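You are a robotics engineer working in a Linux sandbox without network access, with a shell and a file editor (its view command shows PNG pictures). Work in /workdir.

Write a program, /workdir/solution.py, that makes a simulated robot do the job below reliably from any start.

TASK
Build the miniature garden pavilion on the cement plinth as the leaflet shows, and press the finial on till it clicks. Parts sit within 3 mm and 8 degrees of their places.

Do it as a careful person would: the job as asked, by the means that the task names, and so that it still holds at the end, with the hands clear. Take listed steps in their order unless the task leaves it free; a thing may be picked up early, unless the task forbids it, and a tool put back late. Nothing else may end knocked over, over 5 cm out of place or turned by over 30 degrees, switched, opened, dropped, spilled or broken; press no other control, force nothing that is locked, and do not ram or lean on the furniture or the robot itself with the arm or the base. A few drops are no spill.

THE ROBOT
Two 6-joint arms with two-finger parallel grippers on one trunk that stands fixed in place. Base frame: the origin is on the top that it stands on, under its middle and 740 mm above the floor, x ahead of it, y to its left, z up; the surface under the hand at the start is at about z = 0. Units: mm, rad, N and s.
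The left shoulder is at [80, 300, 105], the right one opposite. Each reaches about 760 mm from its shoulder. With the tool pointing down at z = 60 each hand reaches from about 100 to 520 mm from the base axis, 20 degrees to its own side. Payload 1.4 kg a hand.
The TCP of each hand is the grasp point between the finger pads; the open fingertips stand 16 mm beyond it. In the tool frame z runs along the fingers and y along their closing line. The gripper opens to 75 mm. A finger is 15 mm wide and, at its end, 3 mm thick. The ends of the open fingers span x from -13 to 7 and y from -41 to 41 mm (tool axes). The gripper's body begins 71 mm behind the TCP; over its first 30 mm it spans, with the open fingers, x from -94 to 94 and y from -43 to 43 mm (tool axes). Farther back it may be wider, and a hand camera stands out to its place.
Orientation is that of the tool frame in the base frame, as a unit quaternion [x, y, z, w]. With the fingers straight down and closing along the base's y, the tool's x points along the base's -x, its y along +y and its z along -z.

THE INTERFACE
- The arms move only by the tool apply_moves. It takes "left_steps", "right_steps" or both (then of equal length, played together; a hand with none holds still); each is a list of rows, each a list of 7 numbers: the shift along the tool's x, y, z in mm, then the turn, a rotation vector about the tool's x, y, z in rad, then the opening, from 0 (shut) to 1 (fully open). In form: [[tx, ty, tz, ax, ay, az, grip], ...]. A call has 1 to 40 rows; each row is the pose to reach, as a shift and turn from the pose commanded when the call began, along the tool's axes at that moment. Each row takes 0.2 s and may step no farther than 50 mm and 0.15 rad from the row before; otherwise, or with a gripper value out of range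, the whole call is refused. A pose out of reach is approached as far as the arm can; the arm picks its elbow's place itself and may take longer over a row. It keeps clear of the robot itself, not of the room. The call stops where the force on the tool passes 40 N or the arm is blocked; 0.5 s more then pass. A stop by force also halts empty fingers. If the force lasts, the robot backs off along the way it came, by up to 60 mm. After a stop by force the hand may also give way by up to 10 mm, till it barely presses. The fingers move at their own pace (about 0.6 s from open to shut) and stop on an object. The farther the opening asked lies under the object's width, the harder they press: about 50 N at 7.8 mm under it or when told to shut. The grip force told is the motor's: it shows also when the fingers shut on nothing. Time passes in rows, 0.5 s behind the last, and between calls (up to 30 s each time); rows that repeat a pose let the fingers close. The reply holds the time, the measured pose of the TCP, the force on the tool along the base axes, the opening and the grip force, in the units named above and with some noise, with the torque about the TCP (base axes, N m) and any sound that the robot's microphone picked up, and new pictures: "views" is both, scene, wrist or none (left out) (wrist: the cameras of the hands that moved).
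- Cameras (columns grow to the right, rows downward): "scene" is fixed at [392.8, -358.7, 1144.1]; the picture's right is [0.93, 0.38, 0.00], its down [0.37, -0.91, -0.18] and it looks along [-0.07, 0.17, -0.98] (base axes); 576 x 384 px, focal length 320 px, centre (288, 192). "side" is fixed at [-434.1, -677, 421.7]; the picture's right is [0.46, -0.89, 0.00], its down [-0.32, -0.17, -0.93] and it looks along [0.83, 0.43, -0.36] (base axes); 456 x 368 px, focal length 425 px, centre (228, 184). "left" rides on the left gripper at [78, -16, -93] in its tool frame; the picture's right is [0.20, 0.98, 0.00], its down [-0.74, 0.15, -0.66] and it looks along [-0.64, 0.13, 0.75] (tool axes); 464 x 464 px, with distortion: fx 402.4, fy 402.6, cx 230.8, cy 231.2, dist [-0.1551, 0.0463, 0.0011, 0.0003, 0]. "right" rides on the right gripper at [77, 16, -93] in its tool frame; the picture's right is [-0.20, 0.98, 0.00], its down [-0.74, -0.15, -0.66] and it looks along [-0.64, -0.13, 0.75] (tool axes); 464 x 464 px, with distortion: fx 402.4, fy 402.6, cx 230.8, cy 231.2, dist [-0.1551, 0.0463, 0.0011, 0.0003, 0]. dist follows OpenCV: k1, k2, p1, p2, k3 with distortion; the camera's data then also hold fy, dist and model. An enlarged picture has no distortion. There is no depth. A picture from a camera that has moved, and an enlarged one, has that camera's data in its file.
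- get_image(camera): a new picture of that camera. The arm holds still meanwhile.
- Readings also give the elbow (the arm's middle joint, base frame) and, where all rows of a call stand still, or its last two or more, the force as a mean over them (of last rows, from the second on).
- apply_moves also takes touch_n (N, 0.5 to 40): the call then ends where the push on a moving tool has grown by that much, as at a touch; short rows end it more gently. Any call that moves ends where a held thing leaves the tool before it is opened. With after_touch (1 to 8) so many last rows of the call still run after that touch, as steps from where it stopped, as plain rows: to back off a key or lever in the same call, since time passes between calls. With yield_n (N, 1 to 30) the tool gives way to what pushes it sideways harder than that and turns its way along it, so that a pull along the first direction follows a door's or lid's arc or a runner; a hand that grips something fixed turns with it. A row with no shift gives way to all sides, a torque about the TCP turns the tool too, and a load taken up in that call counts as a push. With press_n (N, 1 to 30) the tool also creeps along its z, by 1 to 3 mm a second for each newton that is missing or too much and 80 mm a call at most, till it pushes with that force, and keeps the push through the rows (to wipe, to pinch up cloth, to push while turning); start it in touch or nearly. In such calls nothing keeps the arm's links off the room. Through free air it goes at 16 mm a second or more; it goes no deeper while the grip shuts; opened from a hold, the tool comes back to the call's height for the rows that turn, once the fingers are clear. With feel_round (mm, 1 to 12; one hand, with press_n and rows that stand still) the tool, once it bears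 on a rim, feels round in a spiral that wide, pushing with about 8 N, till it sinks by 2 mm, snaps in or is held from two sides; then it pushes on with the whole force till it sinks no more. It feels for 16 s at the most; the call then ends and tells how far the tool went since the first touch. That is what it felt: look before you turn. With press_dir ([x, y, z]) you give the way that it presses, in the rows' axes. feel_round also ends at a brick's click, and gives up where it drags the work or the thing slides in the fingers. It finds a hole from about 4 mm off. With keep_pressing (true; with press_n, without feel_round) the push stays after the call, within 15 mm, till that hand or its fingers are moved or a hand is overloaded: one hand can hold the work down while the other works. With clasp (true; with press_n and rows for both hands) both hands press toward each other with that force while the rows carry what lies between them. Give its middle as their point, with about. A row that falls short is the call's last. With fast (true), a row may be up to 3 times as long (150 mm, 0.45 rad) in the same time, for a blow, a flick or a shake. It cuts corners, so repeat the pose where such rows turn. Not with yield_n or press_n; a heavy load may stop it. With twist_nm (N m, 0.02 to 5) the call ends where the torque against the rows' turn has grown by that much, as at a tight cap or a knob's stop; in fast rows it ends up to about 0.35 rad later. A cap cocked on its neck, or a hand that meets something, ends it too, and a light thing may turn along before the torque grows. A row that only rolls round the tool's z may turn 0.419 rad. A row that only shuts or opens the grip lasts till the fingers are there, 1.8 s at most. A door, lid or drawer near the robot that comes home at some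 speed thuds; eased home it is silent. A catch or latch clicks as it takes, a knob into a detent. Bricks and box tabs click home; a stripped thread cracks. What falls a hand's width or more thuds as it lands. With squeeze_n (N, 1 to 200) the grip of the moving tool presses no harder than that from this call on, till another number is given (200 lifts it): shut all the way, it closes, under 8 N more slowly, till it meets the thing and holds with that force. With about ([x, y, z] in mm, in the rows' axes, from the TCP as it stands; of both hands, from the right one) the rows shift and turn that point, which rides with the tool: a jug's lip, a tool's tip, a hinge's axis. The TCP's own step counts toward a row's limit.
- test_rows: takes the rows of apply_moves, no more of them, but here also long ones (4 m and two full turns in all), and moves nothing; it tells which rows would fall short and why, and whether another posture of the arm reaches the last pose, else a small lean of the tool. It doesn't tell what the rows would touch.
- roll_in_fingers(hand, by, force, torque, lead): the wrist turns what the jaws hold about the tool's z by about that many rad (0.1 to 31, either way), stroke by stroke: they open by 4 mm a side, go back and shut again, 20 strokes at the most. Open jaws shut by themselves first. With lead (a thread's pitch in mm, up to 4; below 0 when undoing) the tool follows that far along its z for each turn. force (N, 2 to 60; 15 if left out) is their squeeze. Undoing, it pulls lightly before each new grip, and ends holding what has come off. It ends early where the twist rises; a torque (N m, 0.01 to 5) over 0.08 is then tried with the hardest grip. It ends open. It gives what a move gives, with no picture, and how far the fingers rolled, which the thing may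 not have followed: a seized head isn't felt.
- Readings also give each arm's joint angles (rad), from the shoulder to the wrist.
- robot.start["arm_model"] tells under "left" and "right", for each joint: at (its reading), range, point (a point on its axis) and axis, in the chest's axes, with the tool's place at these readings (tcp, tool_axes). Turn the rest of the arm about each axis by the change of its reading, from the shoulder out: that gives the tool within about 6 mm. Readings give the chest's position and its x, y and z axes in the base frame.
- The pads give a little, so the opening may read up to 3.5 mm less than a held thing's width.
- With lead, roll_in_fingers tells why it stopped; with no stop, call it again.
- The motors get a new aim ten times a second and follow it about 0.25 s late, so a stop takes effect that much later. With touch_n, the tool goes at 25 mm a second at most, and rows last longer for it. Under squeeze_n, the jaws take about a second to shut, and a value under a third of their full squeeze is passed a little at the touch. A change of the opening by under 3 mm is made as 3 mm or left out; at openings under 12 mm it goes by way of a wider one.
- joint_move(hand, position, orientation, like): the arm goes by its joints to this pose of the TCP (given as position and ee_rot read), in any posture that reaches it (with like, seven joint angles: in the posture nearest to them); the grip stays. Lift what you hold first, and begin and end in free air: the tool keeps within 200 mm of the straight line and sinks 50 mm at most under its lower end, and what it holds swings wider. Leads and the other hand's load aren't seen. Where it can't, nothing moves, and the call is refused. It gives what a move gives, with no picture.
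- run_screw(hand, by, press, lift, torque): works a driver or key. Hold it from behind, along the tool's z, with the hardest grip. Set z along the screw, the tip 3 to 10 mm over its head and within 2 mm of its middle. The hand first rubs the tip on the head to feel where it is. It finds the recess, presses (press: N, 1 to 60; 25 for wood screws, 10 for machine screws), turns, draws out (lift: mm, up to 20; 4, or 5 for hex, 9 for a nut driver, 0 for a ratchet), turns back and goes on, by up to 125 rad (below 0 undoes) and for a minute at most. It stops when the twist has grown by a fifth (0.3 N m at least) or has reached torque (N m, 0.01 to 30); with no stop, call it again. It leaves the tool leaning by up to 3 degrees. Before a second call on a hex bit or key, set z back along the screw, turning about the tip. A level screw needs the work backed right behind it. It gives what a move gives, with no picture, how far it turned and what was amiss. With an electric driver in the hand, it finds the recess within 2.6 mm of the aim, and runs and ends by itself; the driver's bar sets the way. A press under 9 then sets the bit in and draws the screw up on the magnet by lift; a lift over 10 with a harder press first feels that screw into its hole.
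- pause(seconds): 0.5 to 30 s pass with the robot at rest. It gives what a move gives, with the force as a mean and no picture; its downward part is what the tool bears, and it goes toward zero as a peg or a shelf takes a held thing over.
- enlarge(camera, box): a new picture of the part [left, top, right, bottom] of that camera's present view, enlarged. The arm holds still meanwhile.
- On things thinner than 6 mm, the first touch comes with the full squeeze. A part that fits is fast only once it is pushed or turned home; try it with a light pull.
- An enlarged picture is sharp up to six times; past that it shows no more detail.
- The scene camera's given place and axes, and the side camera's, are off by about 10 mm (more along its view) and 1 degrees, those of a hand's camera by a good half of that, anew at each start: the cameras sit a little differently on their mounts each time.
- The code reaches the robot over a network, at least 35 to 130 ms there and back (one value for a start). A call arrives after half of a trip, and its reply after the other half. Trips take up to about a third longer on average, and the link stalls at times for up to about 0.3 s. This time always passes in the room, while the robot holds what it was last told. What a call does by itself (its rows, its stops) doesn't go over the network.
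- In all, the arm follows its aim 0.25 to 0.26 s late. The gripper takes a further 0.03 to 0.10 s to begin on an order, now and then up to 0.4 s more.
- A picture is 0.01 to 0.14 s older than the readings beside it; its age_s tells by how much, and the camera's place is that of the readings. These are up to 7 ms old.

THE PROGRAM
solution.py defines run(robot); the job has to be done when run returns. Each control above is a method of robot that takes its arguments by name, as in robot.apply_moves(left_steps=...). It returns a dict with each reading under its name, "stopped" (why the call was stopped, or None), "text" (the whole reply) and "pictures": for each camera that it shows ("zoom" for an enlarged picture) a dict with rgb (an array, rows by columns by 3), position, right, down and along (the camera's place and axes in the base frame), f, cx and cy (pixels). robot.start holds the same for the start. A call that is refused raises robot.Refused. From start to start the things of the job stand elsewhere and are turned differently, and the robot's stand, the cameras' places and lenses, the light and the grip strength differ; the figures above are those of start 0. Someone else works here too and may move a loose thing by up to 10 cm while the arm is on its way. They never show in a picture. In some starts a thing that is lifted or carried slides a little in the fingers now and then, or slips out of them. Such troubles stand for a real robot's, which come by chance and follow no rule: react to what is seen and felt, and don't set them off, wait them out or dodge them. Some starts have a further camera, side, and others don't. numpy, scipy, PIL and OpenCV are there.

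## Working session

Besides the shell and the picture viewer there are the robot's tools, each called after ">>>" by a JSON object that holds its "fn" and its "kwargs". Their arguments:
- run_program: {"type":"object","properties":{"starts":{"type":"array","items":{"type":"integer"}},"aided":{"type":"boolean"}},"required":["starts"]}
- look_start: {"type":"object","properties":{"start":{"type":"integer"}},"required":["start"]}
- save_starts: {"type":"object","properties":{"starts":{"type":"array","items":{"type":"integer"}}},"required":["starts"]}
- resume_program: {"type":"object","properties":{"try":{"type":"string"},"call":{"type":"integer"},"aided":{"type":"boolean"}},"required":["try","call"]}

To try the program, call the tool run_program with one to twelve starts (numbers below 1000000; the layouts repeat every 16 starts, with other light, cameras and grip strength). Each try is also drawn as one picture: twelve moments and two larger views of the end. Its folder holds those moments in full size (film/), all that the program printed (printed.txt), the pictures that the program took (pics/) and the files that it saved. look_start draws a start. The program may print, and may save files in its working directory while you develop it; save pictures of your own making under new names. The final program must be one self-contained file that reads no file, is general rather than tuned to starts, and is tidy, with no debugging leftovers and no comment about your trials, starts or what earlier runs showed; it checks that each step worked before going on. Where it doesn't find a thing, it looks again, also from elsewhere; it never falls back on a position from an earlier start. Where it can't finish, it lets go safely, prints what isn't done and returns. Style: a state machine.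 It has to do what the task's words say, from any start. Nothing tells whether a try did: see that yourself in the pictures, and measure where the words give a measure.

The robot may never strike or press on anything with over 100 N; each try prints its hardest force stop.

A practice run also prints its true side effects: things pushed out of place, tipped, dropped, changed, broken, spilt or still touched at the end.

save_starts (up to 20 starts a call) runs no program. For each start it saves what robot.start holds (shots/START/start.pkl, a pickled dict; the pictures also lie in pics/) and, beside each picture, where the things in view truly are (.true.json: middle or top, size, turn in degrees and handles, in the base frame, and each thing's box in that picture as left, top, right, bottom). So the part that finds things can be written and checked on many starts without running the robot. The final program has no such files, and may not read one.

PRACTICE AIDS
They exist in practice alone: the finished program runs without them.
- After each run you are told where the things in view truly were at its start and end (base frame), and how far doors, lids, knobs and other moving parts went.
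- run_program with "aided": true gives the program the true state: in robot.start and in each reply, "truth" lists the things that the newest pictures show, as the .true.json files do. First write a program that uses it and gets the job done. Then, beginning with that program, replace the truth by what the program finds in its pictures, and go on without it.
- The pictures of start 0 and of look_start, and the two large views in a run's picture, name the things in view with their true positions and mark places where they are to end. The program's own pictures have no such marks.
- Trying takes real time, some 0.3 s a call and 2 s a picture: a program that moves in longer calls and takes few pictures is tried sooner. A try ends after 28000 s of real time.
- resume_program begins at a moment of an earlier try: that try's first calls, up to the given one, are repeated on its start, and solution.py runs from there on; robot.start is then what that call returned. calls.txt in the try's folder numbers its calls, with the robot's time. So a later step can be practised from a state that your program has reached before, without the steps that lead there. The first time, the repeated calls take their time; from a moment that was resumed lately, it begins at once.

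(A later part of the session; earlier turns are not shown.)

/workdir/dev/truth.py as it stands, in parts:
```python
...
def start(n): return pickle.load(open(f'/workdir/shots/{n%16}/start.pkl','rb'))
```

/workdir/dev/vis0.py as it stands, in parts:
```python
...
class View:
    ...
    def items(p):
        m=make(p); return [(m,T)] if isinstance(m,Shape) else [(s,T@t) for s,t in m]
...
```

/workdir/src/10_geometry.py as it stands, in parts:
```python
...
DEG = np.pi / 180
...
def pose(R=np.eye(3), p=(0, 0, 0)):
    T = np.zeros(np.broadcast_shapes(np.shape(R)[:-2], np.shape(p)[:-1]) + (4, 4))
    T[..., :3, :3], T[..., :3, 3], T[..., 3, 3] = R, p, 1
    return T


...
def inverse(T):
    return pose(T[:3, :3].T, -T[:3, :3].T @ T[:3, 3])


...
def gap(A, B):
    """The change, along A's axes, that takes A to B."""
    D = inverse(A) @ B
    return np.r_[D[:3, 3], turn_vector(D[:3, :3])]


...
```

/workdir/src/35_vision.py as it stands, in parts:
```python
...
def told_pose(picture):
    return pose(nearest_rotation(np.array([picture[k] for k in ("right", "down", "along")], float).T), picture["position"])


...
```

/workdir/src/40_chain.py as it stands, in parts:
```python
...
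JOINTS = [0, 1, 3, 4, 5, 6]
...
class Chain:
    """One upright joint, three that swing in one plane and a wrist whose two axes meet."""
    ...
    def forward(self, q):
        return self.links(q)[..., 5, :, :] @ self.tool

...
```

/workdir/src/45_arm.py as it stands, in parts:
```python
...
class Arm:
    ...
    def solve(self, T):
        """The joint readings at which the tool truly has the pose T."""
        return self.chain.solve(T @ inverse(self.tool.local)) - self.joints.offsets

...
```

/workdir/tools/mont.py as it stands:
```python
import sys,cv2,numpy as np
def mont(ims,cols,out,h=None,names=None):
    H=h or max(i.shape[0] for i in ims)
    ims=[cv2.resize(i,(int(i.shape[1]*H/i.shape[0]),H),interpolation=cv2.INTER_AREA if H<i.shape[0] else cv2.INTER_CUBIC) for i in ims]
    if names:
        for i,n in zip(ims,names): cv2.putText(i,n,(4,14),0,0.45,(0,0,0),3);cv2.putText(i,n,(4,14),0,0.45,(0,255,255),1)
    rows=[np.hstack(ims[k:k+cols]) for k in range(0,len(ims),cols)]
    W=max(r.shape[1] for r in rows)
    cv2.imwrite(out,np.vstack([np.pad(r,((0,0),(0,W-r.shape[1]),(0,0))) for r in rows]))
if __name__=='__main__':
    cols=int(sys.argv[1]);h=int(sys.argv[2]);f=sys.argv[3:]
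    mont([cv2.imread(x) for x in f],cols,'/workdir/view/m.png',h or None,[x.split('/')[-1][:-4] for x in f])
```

```bash
cd /workdir; cat src/80*.py; cat dev/spy.py tools/build.sh tools/log.sh
```

```text
# ----------------------------------------------------------------------------
# The job, as a state machine: each state is a method that returns the next one.
# ----------------------------------------------------------------------------

class Lost(Trouble):
    """A thing is not where it was believed to be."""


class Job:
    MOST_TROUBLES = 25
    HOVER, PLUNGE = 3.0, 5.0
    DIP = np.eye(6)[SHOULDER]

    def __init__(self, robot):
        self.robot, self.world = robot, World(robot)
        self.place = self.errand = None
        self.calibrated, self.shunned, self.troubles, self.clicked = [], [], 0, False

    def run(self):
        state = self.fold_arms
        while state:
            try:
                state = state()
            except (Trouble, self.robot.Refused) as trouble:
                self.troubles += 1
                print(f"{state.__name__}: {trouble}")
                state = None if state == self.finish else self.recover if self.troubles < self.MOST_TROUBLES else self.finish

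    # -- moves and looks that the states share --------------------------------

    def go(self, arm, goal):
        """Takes an arm, with what it holds, through free air to a posture."""
        load = None if arm.held is None else carry(arm.held.local, np.vstack([arm.held.shape.corners[::3], arm.held.shape.skin[::4]]))
        path = route(arm, self.world.room(arm), goal, load)
        if path is None:
            raise Trouble(f"there is no free way for the {arm.side} arm")
        arm.move(path)

    def send_home(self, arm):
        if np.abs(arm.q - arm.HOME).max() > 4 * DEG:
            self.go(arm, arm.HOME)

    def make_way_for(self, arm):
        for other in self.world.arms:
            if other is not arm:
                self.send_home(other)

    def rise(self, arm, straight):
        path = rising(arm, arm.tool.T, straight)
        path = path[np.isfinite(path).all(1)]
        arm.move(path if len(path) else [arm.q - np.eye(6)[SHOULDER] * 8 * DEG], 9, 0)

    def look(self, arm, *things):
        """Takes a picture and checks these things in it, with what they stand in. Returns what it says of the last."""
        view, world = arm.picture(), self.world
        for thing in things:
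            if thing.parent in (world.rack, world.plinth) and thing.parent not in things:
                world.observe(thing.parent, view)
            verdict = world.observe(thing, view)
        self.view = view
        return verdict

    def open_places(self):
        filled = [part.place for part in self.world.parts]
        return next((left for step in LEAFLET_STEPS if (left := [place for place in step if place not in filled])), [])

    # -- finding things ---------------------------------------------------------

    def fold_arms(self):
        for arm in self.world.arms:
            arm.move([arm.q - np.eye(6)[SHOULDER] * 50 * DEG, arm.HOME])
            arm.jump(arm.HOME)
        self.world.overview = View(self.robot.get_image(camera="scene")["pictures"]["scene"], self.world.scene)
        return self.survey

    def survey(self):
        """Looks over the table with the scene camera, with the arms out of its way in one posture after another."""
        world = self.world
        grid = level_grid(*(world.top() + [[100, 30], [-50, -30]]), 25, 20).reshape(-1, 3)
        unseen = np.ones(len(grid))
        for arm in world.arms:
            self.send_home(arm)
        for _ in range(3):
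            hidden = np.zeros(len(grid), bool)
            for arm in world.arms:
                hidden |= self.stand_aside(arm, grid, unseen)
            unseen *= np.where(hidden, 1, 0.05)
            world.overview = world.scene_view()
            for thing in world.things:
                if thing.known and thing.parent is None and world.observe(thing, world.overview) is False:
                    world.lose(thing)
            if world.find_missing(world.overview):
                return self.choose
        return self.sweep

    def stand_aside(self, arm, grid, weights):
        """Moves an arm to where it hides least of the weighted grid from the scene camera; returns what it hides."""
        postures = arm.HOME + np.random.default_rng(0).uniform([-50, -15, -50, -20, 0, 0], [50, 50, 25, 110, 0, 0], (300, 6)) * DEG
        balls = arm.balls(postures)
        fit = (balls[:, 7:, 2] > 250).all(1) & (balls[:, 15:, 2] > 370).all(1) & (balls[..., 1] * -arm.camera_side > 130).all(1)
        fit &= np.isfinite(arm.chain.strain(postures)) & (self.world.room(arm).cost(arm, postures, FULL_GAP) == 0)
        options = [(Balls(each, 65).hides(grid, self.world.scene.T[:3, 3]), q) for each, q in zip(balls[fit], postures[fit])]
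        hidden, q = min(options, key=lambda option: option[0] @ weights)
        self.go(arm, q)
        return hidden

    def sweep(self):
        """Looks over the table with the hands' cameras for what the scene camera did not show."""
        world = self.world
        for point in level_grid(*(world.top() + [[200, 130], [0, 0]]), 210, 0).reshape(-1, 3):
            arm = min(world.arms, key=lambda arm: length(point - arm.chain.base))
            self.make_way_for(arm)
            for q in viewpoints(arm, world.room(arm), point, 380, 450, 1):
                self.go(arm, q)
                if world.find_missing(arm.picture()):
                    return self.choose
        if not (world.plinth.known and all(part.known for part in world.parts if part.kind is self.open_places()[0].kind)):
            raise Lost("not found: " + ", ".join(thing.kind.name for thing in world.things if not thing.known))
        return self.choose

    def calibrate(self):
        """Learns how the errand's arm stands off its readings, by looking at large things from several sides."""
        arm, world = self.errand.arm, self.world
        self.make_way_for(arm)
        marks = sorted((thing for thing in world.things[1:5] if thing.known), key=lambda thing: length(thing.middle - arm.chain.base))
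        for mark, count, opening in (marks[0], 4, FULL_GAP), (marks[1], 3, 40):
            arm.grip(opening)
            for q in viewpoints(arm, world.room(arm), mark.middle, 250, 350, count):
                self.go(arm, q)
                view = arm.picture()
                world.observe_fingers(arm, view)
                for thing in [mark] + [other for other in marks if other is not mark]:
                    world.observe(thing, view)
        if np.sqrt(np.trace(arm.tool.covariance(marks[0])[:3, :3])) > 4:
            world.lose(marks[0])
            raise Lost(f"the {arm.side} camera does not find the {marks[0].kind.name}")
        self.calibrated.append(arm)
        return self.choose

    # -- building -----------------------------------------------------------------

    def choose(self):
        world, places = self.world, self.open_places()
        if not places:
            return self.finish if self.clicked else self.press
        if self.place not in places:
            self.place, self.shunned = hardest_first(world, places), []
        parts = [part for part in world.parts if part.kind is self.place.kind and part.known and not part.place]
        if not parts or not world.plinth.known:
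            return self.survey
        self.errand = plan(world, self.place, parts, self.shunned)
        if self.errand is None:
            print(f"Neither hand can bring the {self.place.kind.name} to its place.")
            return self.finish
        return self.pick if self.errand.arm in self.calibrated else self.calibrate

    def pick(self):
        """Brings the open hand over the part and makes sure that it is still there."""
        errand, world = self.errand, self.world
        arm, part = errand.arm, errand.part
        self.make_way_for(arm)
        arm.grip(min(errand.grasp.width + PICK_PLAY, FULL_GAP))
        planned = part.T
        self.go(arm, rising(arm, planned @ errand.pick, part.sunk + 4)[-1])
        seen = self.look(arm, part)
        if part.parent is None and (not seen or part.kind in (STEP, FINIAL)):
            seen = world.find(part, self.view, [min(part.kind.rests, key=lambda rest: abs(lean_of(rest) - lean_of(planned)))])
        if not seen:
            world.lose(world.rack if part.parent is world.rack else part)
            raise Lost(f"the {part.kind.name} is not where it was")
        found = nearest_equal(part.kind, part.T, planned)
        errand.pick = inverse(part.T) @ found @ errand.pick
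        moved = gap(planned @ errand.grasp.T, found @ errand.grasp.T)
        return self.choose if length(moved[:3]) > 12 or length(moved[3:]) > 12 * DEG else self.reach

    def pad_offset(self):
        """How far the pads stand from where they are to pinch the part."""
        errand = self.errand
        return gap(errand.part.T @ errand.pick @ pose(p=PAD), errand.arm.tool.T @ pose(p=PAD))

    def reach(self):
        """Lowers the open fingers around the part."""
        arm, part, pick = self.errand.arm, self.errand.part, self.errand.pick
        arm.move(rising(arm, part.T @ pick, part.sunk + 4)[:-4:-1], 10)
        if self.look(arm, part) is False:
            return self.pick
        arm.move(rising(arm, shifted(part.T @ pick, Z), part.sunk + 4)[-4::-1], 7, 4)
        for attempt in range(8):
            if self.look(arm, part) is False:
                break
            if (np.abs(self.pad_offset()) < np.r_[1.2, 1.4, 1.2, np.ones(3) * DEG] * (1 + attempt / 6)).all():
                return self.grasp
            arm.run_up(arm.solve(part.T @ pick))
        raise Trouble(f"the fingers do not come to the {part.kind.name}")

    def grasp(self):
        """Shuts the fingers, and lifts the part if they have met it."""
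        arm, part, grasp = self.errand.arm, self.errand.part, self.errand.grasp
        arm.relax()
        arm.grip(0)
        if not grasp.width - 3.5 < arm.gap < grasp.width + 2:
            raise Trouble(f"the fingers shut to {arm.gap:.1f} mm on the {part.kind.name}")
        if part.parent is not None:
            part.parent.loosen(on_top(part.parent.T, 1.5, 1, 0.01))
        local = inverse(nudge(grasp.T @ pose(p=PAD), self.pad_offset() * [1, 0, 1, 0, 1, 0]) @ pose(p=-PAD))
        part.reset(arm.tool, local, about_pads(local, spread((1.0, 0.25, 0.8), (0.5, 0.8, 0.5))))
        arm.held, part.place = part, None
        self.rise(arm, part.sunk + 4)
        self.check_hold()
        return self.bring if self.errand.place else self.set_down

    def check_hold(self, *others):
        """Makes sure that the hand still holds its part, and sees how it sits in the fingers and against the others."""
        arm, part = self.errand.arm, self.errand.part
        if arm.gap < self.errand.grasp.width / 2:
            raise Lost(f"the {part.kind.name} is no longer in the fingers")
        self.look(arm, *others, part)

    def let_go(self, straight):
        arm = self.errand.arm
        arm.relax()
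        arm.held.hang_on(None)
        arm.held = None
        arm.grip(min(self.errand.grasp.width + PUT_PLAY, FULL_GAP))
        self.rise(arm, straight)

    def set_down(self):
        """Sets the part on the table top, to be taken anew."""
        arm, part, target = self.errand.arm, self.errand.part, self.errand.put
        self.go(arm, rising(arm, target @ inverse(part.local), 4)[-1])
        self.check_hold()
        path = rising(arm, target @ inverse(part.local), 4)
        arm.move(np.vstack([path[::-1], arm.solve(shifted(target, -2.5 * Z) @ inverse(part.local))]), 6, 4)
        self.let_go(4)
        self.world.lay(part, part.T, 3, 6)
        self.look(arm, part)
        return self.choose

    # -- putting a part in ----------------------------------------------------------

    def over_rim(self, height):
        """The part's pose at this height over where it first meets its seat."""
        errand = self.errand
        seat = nearest_equal(errand.part.kind, self.world.seat(errand.place), errand.put)
        return shifted(seat, Z * (errand.place.depth + height))

    def height(self):
        return self.errand.part.T[2, 3] - self.over_rim(0)[2, 3]

    def lever(self):
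        """How far the part sinks for each radian of the shoulder."""
        return length((self.errand.part.T[:3, 3] - self.errand.arm.chain.base)[:2]) - 20

    def look_at_seat(self):
        world = self.world
        self.check_hold(world.plinth, *(part for part in world.parts if part.place and part.kind is self.errand.place.on))

    def bring(self):
        """Carries the part to just over its seat."""
        arm, part = self.errand.arm, self.errand.part
        self.go(arm, rising(arm, self.over_rim(5) @ inverse(part.local), 5)[-1])
        self.look_at_seat()
        arm.move(rising(arm, self.over_rim(5) @ inverse(part.local), 5)[:-4:-1], 10)
        self.look_at_seat()
        return self.hover

    def hover(self):
        """Lines the part up so that a dip of the shoulder alone lands it in its seat."""
        arm, part = self.errand.arm, self.errand.part
        foot = part.shape.corners[part.shape.corners[:, 2] < 3]
        for attempt in range(10):
            arm.run_up(arm.solve(self.over_rim(0) @ inverse(part.local)) - self.DIP * self.HOVER / self.lever())
            self.look_at_seat()
            landing = arm.tool_at(arm.q + self.DIP * self.height() / self.lever()) @ part.local
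            self.miss = np.linalg.norm((carry(landing, foot) - carry(self.over_rim(0), foot))[:, :2], axis=1).max()
            if self.miss < 0.7 + 0.12 * attempt:
                break
        return self.dip

    def dip(self):
        """Lowers the part by the shoulder. If it stays on the rim, that tells how high it sits in the fingers."""
        arm, part, world = self.errand.arm, self.errand.part, self.world
        reach = self.DIP * (self.height() + self.PLUNGE) / self.lever()
        for share in 1, 0.6:
            if self.height() > -3.5:
                arm.play(np.linspace(arm.aim, arm.aim + share * reach, 7)[1:])
        self.look_at_seat()
        if self.height() < -2.5:
            return self.sink
        if self.height() < 3:
            resting = inverse(world.plinth.T) @ shifted(part.T, -Z * (self.height() + 0.3))
            world.belief.learn(part, world.plinth, resting, np.diag([0, 0, 3.0, 0, 0, 0]))
        return self.seek

    def seek(self):
        """Feels around on the rim for the way in."""
        self.errand.arm.push_down(6, feel_round=4)
        self.look_at_seat()
        return self.sink if self.height() < -2.5 else self.withdraw

    def withdraw(self):
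        """Lifts the part off its seat for another attempt."""
        errand = self.errand
        column = shifted(errand.part.T, Z * np.linspace(0, 9 - self.height(), 8)[1:, None])
        errand.arm.move(errand.arm.solve(column @ inverse(errand.part.local)), 4)
        errand.attempts += 1
        if errand.attempts > 5:
            raise Trouble(f"the {errand.part.kind.name} does not go into its place")
        self.look_at_seat()
        return self.hover

    def sink(self):
        """Lowers the part, which its seat now guides."""
        arm, part = self.errand.arm, self.errand.part
        depth = self.errand.place.depth - self.errand.drop
        for beyond in 2, 6:
            heights = np.linspace(self.height(), -depth - beyond, int(abs(self.height() + depth) / 8) + 3)[1:]
            arm.move(arm.solve(np.array([self.over_rim(height) for height in heights]) @ inverse(part.local)), 3, 3)
            self.look_at_seat()
            if self.height() < 2 - depth:
                break
        return self.release if self.height() < -0.6 * depth else self.withdraw

    def release(self):
        world, part, place = self.world, self.errand.part, self.errand.place
        seat = self.over_rim(-place.depth)
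        self.let_go(place.depth + 5 - self.errand.drop)
        part.reset(world.plinth, inverse(world.plinth.T) @ seat, spread((0.7, 0.7, 1), 1.2))
        part.sunk = place.depth
        world.plinth.loosen(on_top(world.plinth.T, 0.7, 0.4, 0.01))
        return self.check

    def check(self):
        """Sees whether the part that was just let go sits in its place."""
        world, arm, part, place = self.world, self.errand.arm, self.errand.part, self.errand.place
        seen = self.look(arm, part)
        for q in [] if seen else viewpoints(arm, world.room(arm), part.middle, 190, 280, 3):
            if not seen:
                self.go(arm, q)
                seen = self.look(arm, part)
        if not seen:
            world.lose(part)
            raise Lost(f"the {part.kind.name} is not to be seen in its place")
        off = gap(nearest_equal(part.kind, place.T, part.local), part.local)
        if length(off[:3]) > 2.8 + 6 * (part.kind is FINIAL) or length(off[3:5]) > 4 * DEG:
            raise Trouble(f"the {part.kind.name} sits {length(off[:3]):.1f} mm off its place")
        part.reset(world.plinth, nearest_equal(part.kind, part.local, place.T), part.covariance(world.plinth))
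        part.place = place
        print(f"The {part.kind.name} is in its place.")
        return self.choose

    def press(self):
        return self.finish

    # -- when things go wrong, and the end -------------------------------------------

    def recover(self):
        return self.finish

    def finish(self):
        for arm in self.world.arms:
            self.send_home(arm)


def run(robot):
    Job(robot).run()


# ---- development only: logs, overlays, checkpoints ----
import pickle,time,traceback,os,glob
_LOG=open('dev.txt','w');_N=[0];_T0=time.time();_SEEN=[];_U=[0];_C=[0];_LAST=[None];_SIGHTS=[]
def _say(*a): print(f'{time.time()-_T0:4.0f}',*a,file=_LOG,flush=True)
def _r(v,n=1): return ' '.join(f'{x:.{n}f}' for x in np.ravel(v)).join('()')
def _g(d): return _r(np.r_[d[:3],d[3:]/DEG])
def _wrap(cls,name,after=None,before=None):
    if not hasattr(cls,name): return
    f=getattr(cls,name)
    def g(s,*a,**k):
        c=before(s,*a,**k) if before else None
        r=f(s,*a,**k)
        if after: after(s,r,c,*a,**k)
        return r
    g.__name__=name;setattr(cls,name,g)
def _flush():
    if not _SEEN: return
    v=_SEEN[0][0].view;k=1.5 if v.size[0]<500 else 1;im=cv2.resize(v.rgb[:,:,::-1].copy(),None,fx=k,fy=k,interpolation=cv2.INTER_CUBIC)
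    for s,col in _SEEN:
        s=Sight(s.view,s.shape,s.T,s.covariance,s.beside,s.before)
        if s.sample(3/k):
            p=np.clip(np.round((s.pixels()+.5)*k-.5),0,np.array(im.shape[1::-1])-1).astype(int);im[p[:,1],p[:,0]]=col
    cv2.imwrite(f'v{v.n:03d}.jpg',im,[1,88]);_SEEN.clear()
def _mark(s,col):
    if _SEEN and _SEEN[0][0].view is not s.view: _flush()
    _SEEN.append((s,col))
def _vinit(s,r,c,*a):
    _N[0]+=1;s.n=_N[0]
    if _KEEP and s.size[0]<600: cv2.imwrite(f'r{s.n:03d}.jpg',s.rgb[:,:,::-1],[1,97,cv2.IMWRITE_JPEG_SAMPLING_FACTOR,cv2.IMWRITE_JPEG_SAMPLING_FACTOR_444])
_KEEP=True
_wrap(View,'__init__',_vinit)
def _pic(a,v,c): v.arm=dict(side=a.side,q=a.q,aim=a.aim,held=a.held and a.held.kind.name,mount=a.told_mount,F=a.reply[a.side+'_contact_force'],gap=a.gap)
_wrap(Arm,'picture',_pic)
def _srch(s,r,c,*a): _LAST[0]=s
_wrap(Sight,'search',_srch)
def _note(name,s,ok): _SIGHTS.append(dict(name=name,ok=ok,n=s.view.n,f=s.view.f,centre=s.view.centre,T=s.T,expected=s.expected,cov=s.covariance,beside=list(s.beside),before=list(s.before),merit=s.merit,camera=s.view.camera.T,info=s.information,pull=s.pull,arm=getattr(s.view,'arm',None)))
def _took(w,r,c,f,s):
    name=getattr(getattr(f,'kind',0),'name','fingers');_note(name,s,True)
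    _mark(s,(0,255,0));_say(f'    v{s.view.n}',name,f'm{s.merit:.2f} n{len(s.points)} s{s.strain:.0f}',_g(gap(s.expected,s.T)))
_wrap(World,'take_in',_took)
def _obs(w,r,c,t,v,*a):
    if r is not True and _LAST[0] is not c: s=_LAST[0];_note(t.kind.name,s,False);_mark(s,(255,0,255));_say(f'    v{v.n}',t.kind.name,r,f'm{s.merit:.2f} n{len(s.points)}',_r(s.shares(t.kind.colour),2))
_wrap(World,'observe',_obs,lambda w,t,v,*a:_LAST[0])
_wrap(World,'find',lambda w,r,c,t,v,*a:_say('   find',t.kind.name,r,_r(t.middle) if r else '',f'yaw {yaw_of(t.T)/DEG:.0f} lean {lean_of(t.T)/DEG:.0f}' if r else ''))
def _registry():
    R={}
    for n,k in globals().items():
        if isinstance(k,Kind):
            R[n]=k;R[n+'.shape']=k.shape
            for i,g in enumerate(grasps_of(k)): R[f'{n}.g{i}']=g
        elif isinstance(k,Colour): R[n]=k
    for i,p in enumerate(p for s in LEAFLET_STEPS for p in s): R[f'place{i}']=p
    return R
_REG=_registry();_IDS={id(v):k for k,v in _REG.items()}
class _P(pickle.Pickler):
    def persistent_id(s,o):
        if isinstance(o,_Robot): return 'robot'
        if isinstance(o,View): return 'none'
        if isinstance(o,type) and o.__module__==Job.__module__: return 'class:'+o.__name__
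        return _IDS.get(id(o))
    def reducer_override(s,o):
        if not isinstance(o,type) and type(o).__module__==Job.__module__ and hasattr(o,'__dict__') and not callable(o):
            import copyreg
            return copyreg._reconstructor,(type(o),object,None),{k:({a:b for a,b in v.items() if a!='pictures'} if k=='reply' else v) for k,v in o.__dict__.items()}
        return NotImplemented
class _Un(pickle.Unpickler):
    def persistent_load(s,p): return s.robot if p=='robot' else None if p=='none' else globals()[p[6:]] if p.startswith('class:') else _REG.get(p)
def _state(n):
    def f(s,*a):
        _say(f'[{n}] t={max(x.reply["t"] for x in s.world.arms):.0f} call={_C[0]}')
        if n in _STATES:
            with open(f'ck{_C[0]:04d}_{n}.pkl','wb') as o: _P(o).dump((s,_N[0],s.robot.first,s.world.top()))
    return f
_STATES='fold_arms survey sweep calibrate choose pick bring set_down check press recover finish pull_plinth inspect'.split()
for _n in _STATES: _wrap(Job,_n,None,_state(_n))
def _chosen(s,r,c):
    e=s.errand
    if e and r.__name__=='pick': _say('  errand',e.part.kind.name,e.arm.side,'tilt',e.grasp.tilt,'hold',_r(carry(e.grasp.T,PAD)),'cost',round(e.cost,1),'drop',e.drop,'place',_r(e.place.T[:3,3]) if e.place else None)
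_wrap(Job,'choose',_chosen)
_wrap(Job,'calibrate',lambda s,r,c:_say('  offsets',_r(s.errand.arm.joints.offsets/DEG,2),'mount',_g(gap(s.errand.arm.told_mount,s.errand.arm.camera.local))))
def _F(arm): return 'F'+_r(arm.reply[arm.side+'_contact_force'])
def _where(n): return lambda s,r,c:_say(f'  {n} ->{r.__name__} call={_C[0]}',_g(gap(s.over_rim(0),s.errand.part.T)),_F(s.errand.arm),f'runups {_U[0]-c} miss {s.miss:.1f}' if n=='hover' else '')
for _n in 'hover dip seek sink'.split(): _wrap(Job,_n,_where(_n),lambda s:_U[0])
def _ru(a,r,c,goal,*x): _U[0]+=1;_say('     runup',_r((a.q-goal)/DEG,2),_r(a.tool.T[:3,3]-a.tool_at(goal)[:3,3]))
_wrap(Arm,'run_up',_ru)
_wrap(Job,'reach',lambda s,r,c:_say('  around',_g(s.pad_offset()),'runups',_U[0]-c),lambda s:_U[0])
_wrap(Job,'check',lambda s,r,c:_say('  checked',_g(gap(s.errand.place.T,s.errand.part.local)),'at',_r(s.errand.part.middle)))
_wrap(Arm,'grip',lambda a,r,c,o,*x:_say('  grip',o,a.gap))
class _Robot:
    def __init__(s,r): s.r=r;s.start=r.start;s.first=r.start;s.Refused=r.Refused
    def __getattr__(s,n):
        f=getattr(s.r,n)
        def g(**k):
            r=f(**k);_C[0]+=1
            extra={a:b for a,b in r.items() if a not in s.start and a not in('truth','taken','stopped') and not a.endswith(('mean force',)) and not any(w in a for w in('joints allow','of its own','stopped in'))}
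            if r.get('stopped') or extra: _say('  !!',n,r.get('stopped'),extra)
            return r
        return g
def _dump():
    for s in _SIGHTS:
        for k in 'beside','before': s[k]=[(_IDS.get(id(a)) or (a.solids if isinstance(a,Shape) else (a.centres,a.radius)),T,h) for a,T,h in s[k]]
    pickle.dump(_SIGHTS,open('sights.pkl','wb'))
def _resumed(robot):
    """The job of the checkpoint named in /workdir/resume.txt, and the state to go on with."""
    name=open('/workdir/resume.txt').read().strip();u=_Un(open(name,'rb'));u.robot=robot
    job,_N[0],robot.first,top=u.load();robot.start=robot.first;_C[0]=int(name.split('ck')[-1][:4]);state=name.split('ck')[-1][5:-4]
    job.world.top=lambda:top;_IDS[id(job.world.top)]='none'
    for k,v in Job(robot).__dict__.items(): job.__dict__.setdefault(k,v)
    return job,state
def run(robot):
    spy=_Robot(robot)
    if robot.start['t']>0:
        job,state=_resumed(spy)
        job.fold_arms=(lambda:_probe(job)) if '_probe' in globals() else getattr(job,state);_IDS[id(job.fold_arms)]='none'
    else: job=Job(spy);pickle.dump({k:v for k,v in robot.start.items() if k!='pictures'},open('start.pkl','wb'))
    try: job.run()
    except Exception: _say(traceback.format_exc());raise
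    finally: _flush();_dump();_say('END',_C[0],'calls',job.troubles,'troubles')
#!/bin/bash
cd /workdir; cat src/[0-9]*.py "$@" > solution.py; python3 -m py_compile solution.py
#!/bin/bash
# brief log of a run: tools/log.sh RUN [from-pattern]
f=$(ls -d /workdir/runs/$1* | tail -1); grep -vE "^ *[0-9]+     v[0-9]+ .* m[0-9.]+ n[0-9]+ s|runup \(|  grip [1-9]" $f/dev.txt | sed -n "/${2:-offsets}/,\$p" | cut -c1-${3:-170}
```

```bash
cd /workdir; cat dev/a5.py; cat dev/core.py dev/refit.py; ls view pics start0/pics; ls runs/022_start29 | head -50
```

```text
from core import *
from scipy.optimize import least_squares
run=sys.argv[1];D=pickle.load(open(f'/workdir/runs/{run}/sights.pkl','rb'));st=pickle.load(open(f'/workdir/runs/{run}/start.pkl','rb'))
side=sys.argv[2] if len(sys.argv)>2 else 'right'
ch=Chain(st,side)
names=['plinth','large roof','parts holder','beam frame']
S=[d for d in D if d['ok'] and d['arm'] and d['arm']['side']==side and d['name'] in names and d['merit']>.6 and not d['arm']['held']]
Fi=[d for d in D if d['ok'] and d['name']=='fingers' and d['arm']['side']==side]
names=[n for n in names if any(d['name']==n for d in S)]
M0=S[0]['arm']['mount'];print(len(S),'sights');print('finger mounts',[np.round(gap(M0,inverse(d['T']))/[1,1,1,DEG,DEG,DEG],1).tolist() for d in Fi[::4]])
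T0={n:[d['camera']@d['T'] for d in S if d['name']==n][-1] for n in names}
for d in S:
    C=np.linalg.inv(d['info']+np.linalg.inv(spread(30,10)));d['m']=nudge(d['T'],C@d['pull']);d['C']=C+spread(.15,.05)
def grav(q):
    L=ch.links(q);T=L[5]@ch.tool;P=ch.points
    masses=[(1,(P[1]+P[2])/2,1.3),(2,(P[2]+P[3])/2,1.1),(3,P[4],.45),(4,P[5],.4),(5,carry(ch.tool,[0,0,-90]),.7)]
    out=np.zeros(6)
    for j in range(6):
        a=L[j,:3,:3]@ch.axes[j];p=carry(L[j],P[j])
        out[j]=sum(np.cross(carry(L[k],c)-p,[0,0,-9.81*m/1000])@a for k,c,m in masses if k>=j)
    return out
for d in S: d['g']=grav(d['arm']['q']);d['s']=np.clip((d['arm']['aim']-d['arm']['q'])/Arm.FRICTION,-1,1)
print('grav range',np.ptp([d['g'] for d in S],axis=0).round(2))
feats={'off':lambda d:np.ones(6),'grav':lambda d:d['g'],'gsign':lambda d:np.tanh(d['g']/.15),'lag':lambda d:d['s'],'gain':lambda d:d['arm']['q'],'sin':lambda d:np.sin(d['arm']['q']),'cos':lambda d:np.cos(d['arm']['q']),'sin2':lambda d:np.sin(2*d['arm']['q']),'cos2':lambda d:np.cos(2*d['arm']['q'])}
def fit(use,slack=(.7,.15),base=False,links=False):
    F=np.array([[feats[u](d) for u in use] for d in S]);Q=np.array([d['arm']['q'] for d in S]);n=6*len(use)
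    W=[]
    for d in S:
        A=adjoint(inverse(M0@d['m']));W.append(np.linalg.inv(np.linalg.cholesky(d['C']+A@spread(*slack)@A.T)))
    def cams(x):
        q=Q+(F*x[:n].reshape(-1,6)*DEG).sum(1);T=ch.forward(q)
        if links:
            L=ch.links(q);T=shifted(T,np.einsum('nkij,kj->ni',L[:,:3,:3,:3],x[-9:].reshape(3,3)))
        return T@nudge(M0,x[n:n+6]*[1,1,1,DEG,DEG,DEG])
    def objs(x): return {k:flat_pose(*(T0[k][:2,3]+x[n+6+6*i:][:2]),0,yaw_of(T0[k])+x[n+8+6*i]*DEG)@nudge(np.eye(4),np.r_[0,0,x[n+9+6*i],x[n+10+6*i:][:2]*DEG,0]) for i,k in enumerate(names)}
    def res(x):
        C=cams(x);O=objs(x)
        r=[w@gap(d['m'],inverse(c)@O[d['name']]) for d,w,c in zip(S,W,C)]
        return np.concatenate(r+[x[:n]/3,x[n:n+6]/8,x[n+6:n+6+6*len(names)].reshape(-1,6)[:,3:].ravel()/(3 if base else .1),x[n+6+6*len(names):]/3])
    r=least_squares(res,np.zeros(n+6+6*len(names)+9*links),loss='soft_l1',f_scale=2,max_nfev=8);x=r.x
    C=cams(x);O=objs(x);E=np.array([gap(c@inverse(M0),O[d['name']]@inverse(d['m'])@inverse(M0)) for d,c in zip(S,C) if d['name']=='plinth' and d['merit']>.7 and np.trace(d['C'][:3,:3])<.5])
    print(use,'base'*base,'links'*links,'cost',round(r.cost),'rms',(E.std(0)/[1,1,1,DEG,DEG,DEG]).round(2),len(E),'mount',x[n:n+6].round(1))
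    for u,v in zip(use,x[:n].reshape(-1,6)): print('    ',u,v.round(2))
    if links: print('    ',x[-9:].round(1))
    print('    ',{k:np.r_[T[:3,3],lean_of(T)/DEG].round(1).tolist() for k,T in O.items()})
if __name__=='__main__':
    fit(['off']);fit(['off'],base=True,links=True);fit(['off','grav']);fit(['off','lag']);fit(['off','gsign']);fit(['off','gain']);fit(['off','grav','lag','gsign']);fit(['off','grav','lag','gsign','sin','cos'],links=True)
import glob,sys,pickle,json,time
sys.path.insert(0,'/workdir/tools')
from mont import mont
for _f in sorted(glob.glob('/workdir/src/[0-9]*.py')):
    exec(compile(open(_f).read(),_f,'exec'))
def draw(sights,scale=1,view=None,crop=None,colour=(0,255,0)):
    v=view or sights[0].view
    im=cv2.resize(v.rgb[:,:,::-1].copy(),None,fx=scale,fy=scale,interpolation=cv2.INTER_AREA if scale<1 else cv2.INTER_CUBIC);P=[]
    for s in sights:
        s=Sight(s.view,s.shape,s.T,s.covariance,s.beside,s.before);s.sample(3/scale)
        for p in ((s.pixels()+.5)*scale-.5): im[int(np.clip(round(p[1]),0,im.shape[0]-1)),int(np.clip(round(p[0]),0,im.shape[1]-1))]=colour;P.append(p)
    if crop is not None and P:
        P=np.array(P);c=(P.min(0)+P.max(0))/2;h=np.ptp(P,axis=0).max()/2+crop;im=cv2.getRectSubPix(im,(int(2*h),int(2*h)),tuple(map(float,c)))
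    return im
from core import *
from PIL import Image
KINDS={k.name:k for k in globals().values() if isinstance(k,Kind)}
class Cam:
    def __init__(s,T): s.T=T
def cover(a):
    if isinstance(a,str): return globals()[a.split('.')[0]].shape
    if isinstance(a,tuple): return Balls(*a)
    s=Shape();s.solids=a;return s
def sights(run,name=None,ns=None):
    out=[];V={}
    for d in pickle.load(open(f'/workdir/runs/{run}/sights.pkl','rb')):
        if (name and d['name']!=name) or (ns and d['n'] not in ns) or d['name']=='fingers': continue
        f=f'/workdir/runs/{run}/r{d["n"]:03d}.jpg'
        if not glob.glob(f): continue
        if d['n'] not in V: V[d['n']]=View(dict(rgb=np.array(Image.open(f)),f=d['f'],cx=d['centre'][0]+.5,cy=d['centre'][1]+.5),Cam(d['camera']))
        s=Sight(V[d['n']],KINDS[d['name']].shape,d['expected'],d['cov'],[(cover(a),T,h) for a,T,h in d['beside']],[(cover(a),T,h) for a,T,h in d['before']]);s.T=d['T'];s.d=d;out.append(s)
    return out
def refit(S,make,par,steps=(1,.5,.25),loose=spread(1.5,1.5)):
    def score(p):
        sh=make(**p);m=[]
        for s in S:
            t=Sight(s.view,sh,s.T,s.covariance+loose,s.beside,s.before);t.refine((2.5,1.5,1.2));m.append(t.support);s.new=t
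        return np.mean(m)
    best=score(par);print('start',round(best,3))
    for st in steps:
        go=True
        while go:
            go=False
            for k in par:
                for d in st,-st:
                    p=dict(par,**{k:par[k]+d});m=score(p)
                    if m>best+1e-3: best,par,go=m,p,True;break
        print(st,round(best,3),par,flush=True)
    score(par);return par
pics:

start0/pics:
000_left.json
000_left.png
000_right.json
000_right.png
000_scene.json
000_scene.png
000_side.json
000_side.png

view:
a.png
b.png
leaf.png
m.png
sheet0.png
sheet1.png
sheet2.png
sheet3.png
calls.txt
ck0000_fold_arms.pkl
ck0005_survey.pkl
ck0026_calibrate.pkl
ck0026_choose.pkl
ck0043_choose.pkl
ck0274_finish.pkl
dev.txt
film
film.png
pics
printed.txt
r001.jpg
r002.jpg
r004.jpg
r005.jpg
r006.jpg
r007.jpg
r008.jpg
r009.jpg
r010.jpg
r011.jpg
r012.jpg
r013.jpg
r014.jpg
r015.jpg
r016.jpg
r017.jpg
r018.jpg
r019.jpg
r020.jpg
r021.jpg
r022.jpg
r023.jpg
r024.jpg
r025.jpg
r026.jpg
r027.jpg
r028.jpg
r029.jpg
r030.jpg
r031.jpg
r032.jpg
r033.jpg
r034.jpg
r035.jpg
r036.jpg
r037.jpg
r038.jpg
r039.jpg
```

View /workdir/start0/pics/000_scene.png

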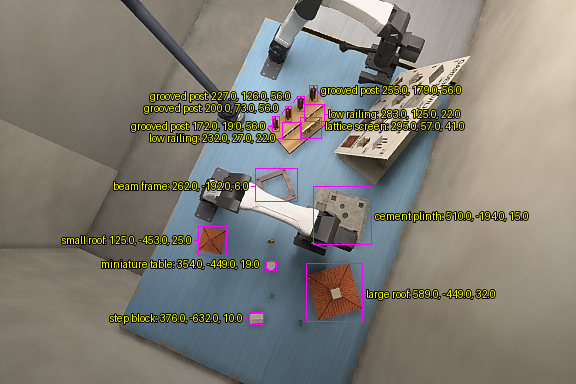

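View /workdir/start0/pics/000_side.png

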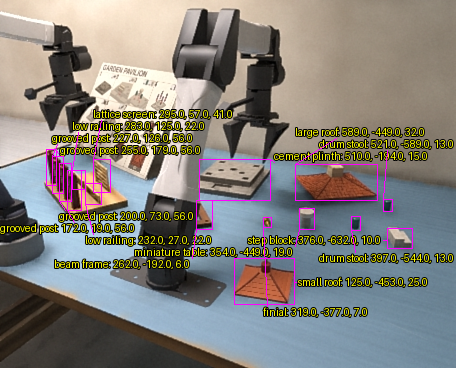

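```bash
cd /workdir; sed -n '/\[bring\]/,/hover ->/p' runs/021_start29/dev.txt | head -60; echo ......; cat runs/022_start18/dev.txt | tail -42; cat runs/022_start18/printed.txt | tail
```

```text
  49 [bring] t=96 call=60
  52     v26 plinth m0.76 n404 s20 (-1.3 2.3 2.7 0.1 0.7 -0.2)
  52     v26 step block m0.87 n113 s1 (0.1 0.1 0.8 0.1 -0.1 0.0)
  54     v27 plinth m0.76 n437 s17 (1.8 1.5 0.2 -0.2 0.3 -0.3)
  54     v27 step block m0.83 n114 s2 (0.1 0.2 0.8 0.0 -0.1 0.0)
  55      runup (0.06 0.21 -0.35 0.43 -0.30 0.03) (-0.7 0.8 -0.3)
  56     v28 plinth m0.79 n388 s11 (-1.5 -1.5 0.3 -0.2 0.2 0.3)
  56     v28 step block m0.83 n84 s3 (0.1 0.1 0.8 -0.1 -0.1 0.0)
  57      runup (-0.06 -0.02 -0.01 0.11 -0.36 -0.00) (-0.6 -0.1 -0.7)
  58     v29 plinth m0.82 n379 s2 (-0.2 0.1 0.5 -0.1 0.1 0.1)
  58     v29 step block m0.80 n111 s2 (0.0 -0.0 0.4 -0.2 -0.0 -0.0)
  59      runup (-0.05 0.12 -0.14 0.18 -0.04 -0.22) (0.2 0.1 -0.1)
  59     v30 plinth m0.83 n380 s2 (-0.3 -0.0 0.5 -0.1 0.2 0.0)
  59     v30 step block m0.81 n112 s1 (0.0 0.0 0.3 -0.2 -0.0 -0.0)
  61      runup (-0.04 -0.01 -0.17 0.18 -0.18 0.05) (-0.1 0.3 0.3)
  61     v31 plinth m0.81 n379 s1 (-0.3 0.2 0.1 -0.1 0.1 0.1)
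  61     v31 step block m0.82 n111 s1 (0.0 0.0 0.3 -0.1 -0.0 -0.0)
  62      runup (0.08 -0.10 0.22 -0.12 0.03 0.01) (-0.5 -0.4 -0.4)
  63     v32 plinth m0.82 n378 s2 (-0.1 0.1 0.5 -0.1 0.2 0.0)
  63     v32 step block m0.72 n111 s1 (0.0 0.0 0.3 -0.1 -0.0 0.0)
  64      runup (0.01 0.04 0.03 -0.17 0.01 0.06) (0.1 0.3 -0.2)
  65     v33 plinth m0.82 n380 s2 (-0.5 0.1 0.4 -0.1 0.1 0.0)
  65     v33 step block m0.80 n112 s1 (0.0 0.0 0.2 -0.1 -0.0 -0.0)
  66      runup (-0.03 -0.13 0.15 -0.20 -0.01 -0.02) (0.1 -0.1 0.1)
  66     v34 plinth m0.82 n380 s1 (-0.3 0.1 0.3 -0.1 0.1 0.0)
  66     v34 step block m0.86 n111 s0 (0.0 0.0 0.2 -0.1 -0.0 -0.0)
  67      runup (0.04 -0.03 0.06 -0.18 -0.09 0.08) (-0.2 0.5 -0.2)
  68     v35 plinth m0.82 n382 s1 (-0.1 -0.0 0.5 -0.1 0.1 0.0)
  68     v35 step block m0.75 n113 s0 (0.0 0.0 0.2 -0.0 -0.0 0.0)
  69      runup (-0.11 -0.02 -0.04 0.03 -0.13 -0.01) (0.2 -0.1 -0.0)
  70     v36 plinth m0.81 n382 s1 (-0.3 0.1 0.4 -0.1 0.1 0.0)
  70     v36 step block m0.75 n113 s0 (0.0 0.0 0.2 -0.0 -0.0 0.0)
  71      runup (0.15 0.28 -0.09 0.24 0.28 0.04) (-0.3 -0.4 -0.5)
  71     v37 plinth m0.82 n383 s2 (-0.3 0.4 0.4 -0.1 0.2 0.0)
  71     v37 step block m0.73 n113 s0 (0.0 0.0 0.2 -0.0 -0.0 0.0)
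  71   hover ->dip call=94 (2.3 0.8 2.2 0.1 0.1 0.1) F(0.8 -0.4 1.0) runups 10 miss 3.1
......
  18    find step block True (107.7 -101.9 10.0) yaw -172 lean 0
  19    find miniature table False  
  22    find miniature table False  
  23     v11 finial m0.54 n71 s0 (0.7 0.5 -0.1 1.1 0.2 0.1)
  23    find finial True (100.4 -540.8 7.1) yaw 119 lean 97
  24     v12 drum stool m0.70 n85 s0 (-0.5 -0.2 0.9 -0.1 0.2 -0.0)
  24    find drum stool True (488.0 -606.0 12.5) yaw -1 lean 0
  24    find drum stool False  
  25    find drum stool False  
  31     v17 leaflet m0.90 n193 s1 (0.7 1.0 -1.0 -0.1 -0.1 -0.1)
  31     v17 plinth m0.92 n562 s1 (-0.4 0.3 -1.0 0.1 0.1 0.0)
  31     v17 parts holder m0.98 n217 s0 (0.1 -0.2 0.4 0.0 0.1 0.0)
  31     v17 large roof m0.83 n231 s1 (-0.6 0.5 1.4 -0.1 0.0 0.0)
  31     v17 beam frame m0.92 n280 s0 (-0.2 0.1 0.4 -0.0 -0.1 -0.0)
  31     v17 small roof m0.87 n125 s0 (-0.1 0.2 0.4 -0.0 0.0 0.2)
  32     v17 step block m0.74 n70 s0 (0.1 0.1 -0.0 -0.0 0.0 0.2)
  32     v17 finial m0.62 n26 s0 (0.1 -0.0 0.1 0.0 0.0 -0.0)
  35    find miniature table False  
  39    find miniature table False  
  40     v30 drum stool m0.75 n81 s0 (-0.6 -0.3 0.2 -0.1 0.1 0.7)
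  40    find drum stool True (220.7 -225.7 12.5) yaw 4 lean 0
  46     v32 leaflet m0.90 n165 s1 (0.5 0.4 -1.1 -0.1 -0.2 -0.1)
  46     v32 parts holder m0.97 n167 s0 (0.0 -0.1 0.2 0.0 0.0 0.0)
  46     v32 large roof m0.87 n183 s0 (-0.3 0.1 0.6 -0.1 0.0 0.0)
  46     v32 beam frame m0.92 n281 s0 (-0.1 0.1 0.2 -0.0 -0.1 -0.0)
  46     v32 small roof m0.87 n66 s0 (-0.2 0.0 0.0 -0.0 -0.0 -0.0)
  47     v32 step block m0.75 n70 s0 (0.1 0.1 -0.0 -0.0 0.0 -0.0)
  47     v32 finial m0.59 n26 s0 (0.1 0.0 0.0 -0.1 0.0 -0.0)
  47     v32 drum stool m0.82 n32 s0 (0.2 0.1 0.0 -0.0 0.0 -0.3)
  49    find miniature table False  
  53    find miniature table False  
  53 [sweep] t=53 call=76
  57    find miniature table False  
  57    find miniature table False  
  61    find miniature table False  
  62     v44 miniature table m0.55 n15 s0 (-0.1 0.1 0.7 -0.8 0.2 0.1)
  62    find miniature table True (154.2 235.9 13.5) yaw 137 lean 79
  62 [choose] t=80 call=82
  62 [calibrate] t=80 call=82
  63 [recover] t=80 call=82
  63 [finish] t=80 call=82
  63 END 82 calls 2 troubles
calibrate: there is no free way for the right arm
finish: there is no free way for the right arm
```

```bash
cd /workdir/dev; cat > t_mount.py <<'E'
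from core import *
for f in sorted(glob.glob('/workdir/shots/*/start.pkl'),key=lambda f:int(f.split('/')[-2]))[:18]:
    st=pickle.load(open(f,'rb'));out=[]
    for side in 'left','right':
        ch=Chain(st,side)
        told=pose(Rotation.from_quat(st[side+'_ee_rot']).as_matrix(),st[side+'_position'])
        q=np.array(st[side+'_joint angles'])[JOINTS]
        M=inverse(told)@told_pose(st['pictures'][side])
        out+=[M[:3,3].round(1),(gap(told,ch.forward(q))/[1,1,1,DEG,DEG,DEG]).round(1),(gap(told,ch.forward(ch.solve(told)))/[1,1,1,DEG,DEG,DEG]).round(2)[:3]]
    print(f.split('/')[-2],*out)
print(st['pictures']['left'].keys(), st['left_position'],st['left_ee_rot'],{k:v for k,v in st['pictures']['left'].items() if k!='rgb'})
E
python3 t_mount.py; head -c 1500 ../runs/021_start29/calls.txt; ls ../runs/021_start29/pics | head
```

```text
0 [ 77.9 -16.4 -93.6] [ 0.1 -0.1 -0.1  0.  -0.   0.1] [ 0.03  0.   -0.01] [ 76.8  15.4 -93.9] [ 0.2 -0.1 -0.1  0.   0.1  0. ] [-0.01  0.    0.01]
1 [ 78.9 -15.6 -93.2] [ 0.3  0.  -0.4 -0.   0.  -0. ] [-0. -0.  0.] [ 78.4  15.3 -94.2] [ 0.1 -0.  -0.4  0.1  0.1 -0.1] [ 0.03 -0.   -0.01]
2 [ 76.9 -15.5 -93.9] [-0.4  0.   0.1 -0.  -0.  -0. ] [-0. -0.  0.] [ 78.5  16.7 -93.8] [ 0.2  0.3  0.1 -0.   0.  -0.1] [ 0.03 -0.   -0.01]
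3 [ 77.4 -16.9 -93.9] [ 0.3  0.4  0.2 -0.   0.1 -0.1] [ 0.  0. -0.] [ 76.2  16.2 -94. ] [-0.3 -0.1  0.2  0.  -0.   0. ] [ 0.02 -0.   -0.01]
4 [ 77.  -16.  -93.8] [ 0.2  0.1  0.3 -0.   0.1 -0. ] [-0.01 -0.    0.  ] [ 77.8  17.  -93.6] [ 0.2  0.2  0.3  0.  -0.   0. ] [ 0.04  0.   -0.02]
5 [ 76.9 -16.4 -93.5] [-0.3  0.4  0.4 -0.  -0.  -0. ] [ 0.04  0.   -0.02] [ 77.   16.8 -93.8] [ 0.2  0.1  0.3 -0.   0.   0. ] [-0.02  0.    0.01]
6 [ 77.2 -15.4 -93.7] [-0.  -0.2  0.1  0.  -0.  -0.1] [ 0.04  0.   -0.02] [ 78.7  16.4 -93.7] [ 0.3  0.   0.3  0.   0.  -0.2] [-0.01  0.    0.  ]
7 [ 78.3 -16.2 -93.7] [ 0.1 -0.3  0.6  0.  -0.   0.1] [-0.01 -0.    0.01] [ 78.1  14.8 -93.9] [ 0.1 -0.1 -0.1  0.  -0.1 -0.1] [-0.05  0.    0.03]
8 [ 76.1 -15.3 -92.3] [ 0.4 -0.  -0.4 -0.   0.   0.1] [-0.01 -0.    0.  ] [ 78.7  16.4 -93.9] [ 0.1 -0.2  0.2 -0.   0.  -0.1] [ 0.04 -0.   -0.02]
9 [ 78.  -16.  -93.6] [-0.5  0.2 -0.1  0.  -0.1  0.1] [-0.05 -0.    0.02] [ 78.6  15.4 -92.4] [-0.4 -0.1  0.8  0.   0.1  0.1] [ 0.02 -0.   -0.01]
10 [ 77.8 -16.8 -93.6] [ 0.4 -0.1  0.3 -0.   0.  -0. ] [ 0.05  0.   -0.02] [ 76.6  15.5 -93.8] [ 0.  -0.2  0.2  0.   0.  -0.1] [ 0.06 -0.   -0.03]
11 [ 77.4 -15.4 -93.4] [ 0.2 -0.  -0.   0.  -0.  -0. ] [ 0.  0. -0.] [ 78.7  17.1 -93.6] [ 0.1  0.1  0.1  0.  -0.  -0.1] [ 0.02 -0.   -0.01]
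12 [ 77.2 -15.8 -93.7] [-0.3 -0.1 -0.  -0.  -0.1 -0.1] [ 0.03  0.   -0.01] [ 78.3  16.9 -93.8] [-0.  -0.3  0.1  0.  -0.   0.1] [-0.01  0.    0.  ]
13 [ 77.1 -15.1 -93.7] [ 0.1  0.3  0.4 -0.   0.   0.1] [ 0.07  0.   -0.03] [ 78.9  16.6 -94. ] [ 0.2  0.   0.1  0.  -0.  -0.1] [ 0.03 -0.   -0.02]
14 [ 77.7 -15.5 -93.4] [ 0.   0.2 -0.4 -0.  -0.1  0. ] [ 0.  0. -0.] [ 78.6  16.2 -94.1] [-0.3  0.1 -0.  -0.  -0.  -0.1] [-0.03  0.    0.01]
15 [ 77.9 -16.2 -93.6] [-0.3 -0.2 -0.1  0.1 -0.   0.1] [ 0.03  0.   -0.01] [ 76.9  15.2 -93.8] [-0.4  0.2 -0.4  0.  -0.1  0.1] [-0. -0.  0.]
dict_keys(['position', 'right', 'down', 'along', 'f', 'cx', 'cy', 'fy', 'dist', 'model', 'age_s', 'rgb']) [397.6, 294.4, 117.2] [-0.003, 1.0, -0.006, -0.001] {'position': array([320. , 278.9, 211.1]), 'right': array([-0.2096,  0.9777, -0.012 ]), 'down': array([0.7391, 0.1665, 0.6526]), 'along': array([ 0.6401,  0.1278, -0.7576]), 'f': 402.4, 'cx': 230.8, 'cy': 231.2, 'fy': 402.6, 'dist': array([-0.1551,  0.0463,  0.0011,  0.0003,  0.    ]), 'model': 'radial', 'age_s': 0.042}
1 7.4 s apply_moves
2 8.2 s joint_move
3 15.9 s apply_moves
4 16.7 s joint_move
5 16.8 s get_image
6 19.3 s apply_moves
7 22.3 s apply_moves
8 22.4 s get_image
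9 22.5 s enlarge
10 22.6 s enlarge
11 22.7 s enlarge
12 22.8 s enlarge
13 22.9 s enlarge
14 23.1 s enlarge
15 23.2 s enlarge
16 23.3 s enlarge
17 23.4 s enlarge
18 28.0 s enlarge
19 28.4 s enlarge
20 28.7 s enlarge
21 28.9 s enlarge
22 29.1 s enlarge
23 29.4 s enlarge
24 30.0 s enlarge
25 30.3 s enlarge
26 30.5 s enlarge
27 33.1 s apply_moves
28 34.4 s apply_moves
29 41.3 s apply_moves
30 41.4 s enlarge
31 45.8 s apply_moves
32 45.9 s enlarge
33 52.5 s apply_moves
34 52.6 s enlarge
35 58.1 s apply_moves
36 58.2 s enlarge
37 60.0 s apply_moves
38 62.5 s apply_moves
39 62.5 s enlarge
40 69.0 s apply_moves
41 69.1 s enlarge
42 73.2 s apply_moves
43 73.3 s enlarge
44 75.5 s apply_moves
45 78.0 s apply_moves
46 78.1 s enlarge
47 80.7 s apply_moves
48 80.8 s enlarge
49 83.7 s apply_moves
50 83.8 s enlarge
51 84.9 s apply_moves
52 87.1 s apply_moves
53 87.2 s enlarge
54 88.3 s apply_moves
55 90.6 s apply_moves
56 90.7 s enlarge
57 91.7 s apply_moves
58 93.2 s apply_moves
59 96.0 s apply_moves
60 96.1 s enlarge
61 102.1 s apply_moves
62 102.2 s enlarge
63 104.4 s apply_moves
64 104.5 s enlarge
65 106.3 s apply_moves
66 108.6 s apply_moves
67 108.7 s enlarge
68 110.0 s apply_moves
69 112.0 s apply_moves
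70 112.1 s enlarge
71 113.3 s apply_moves
72 115.3 s apply_moves
73 115.4 s enlarge
74 116.5 s apply_moves
75 118.6 s apply_mo000_left.json
000_left.png
000_right.json
000_right.png
000_scene.json
000_scene.png
000_side.json
000_side.png
007_scene.json
007_scene.png
```

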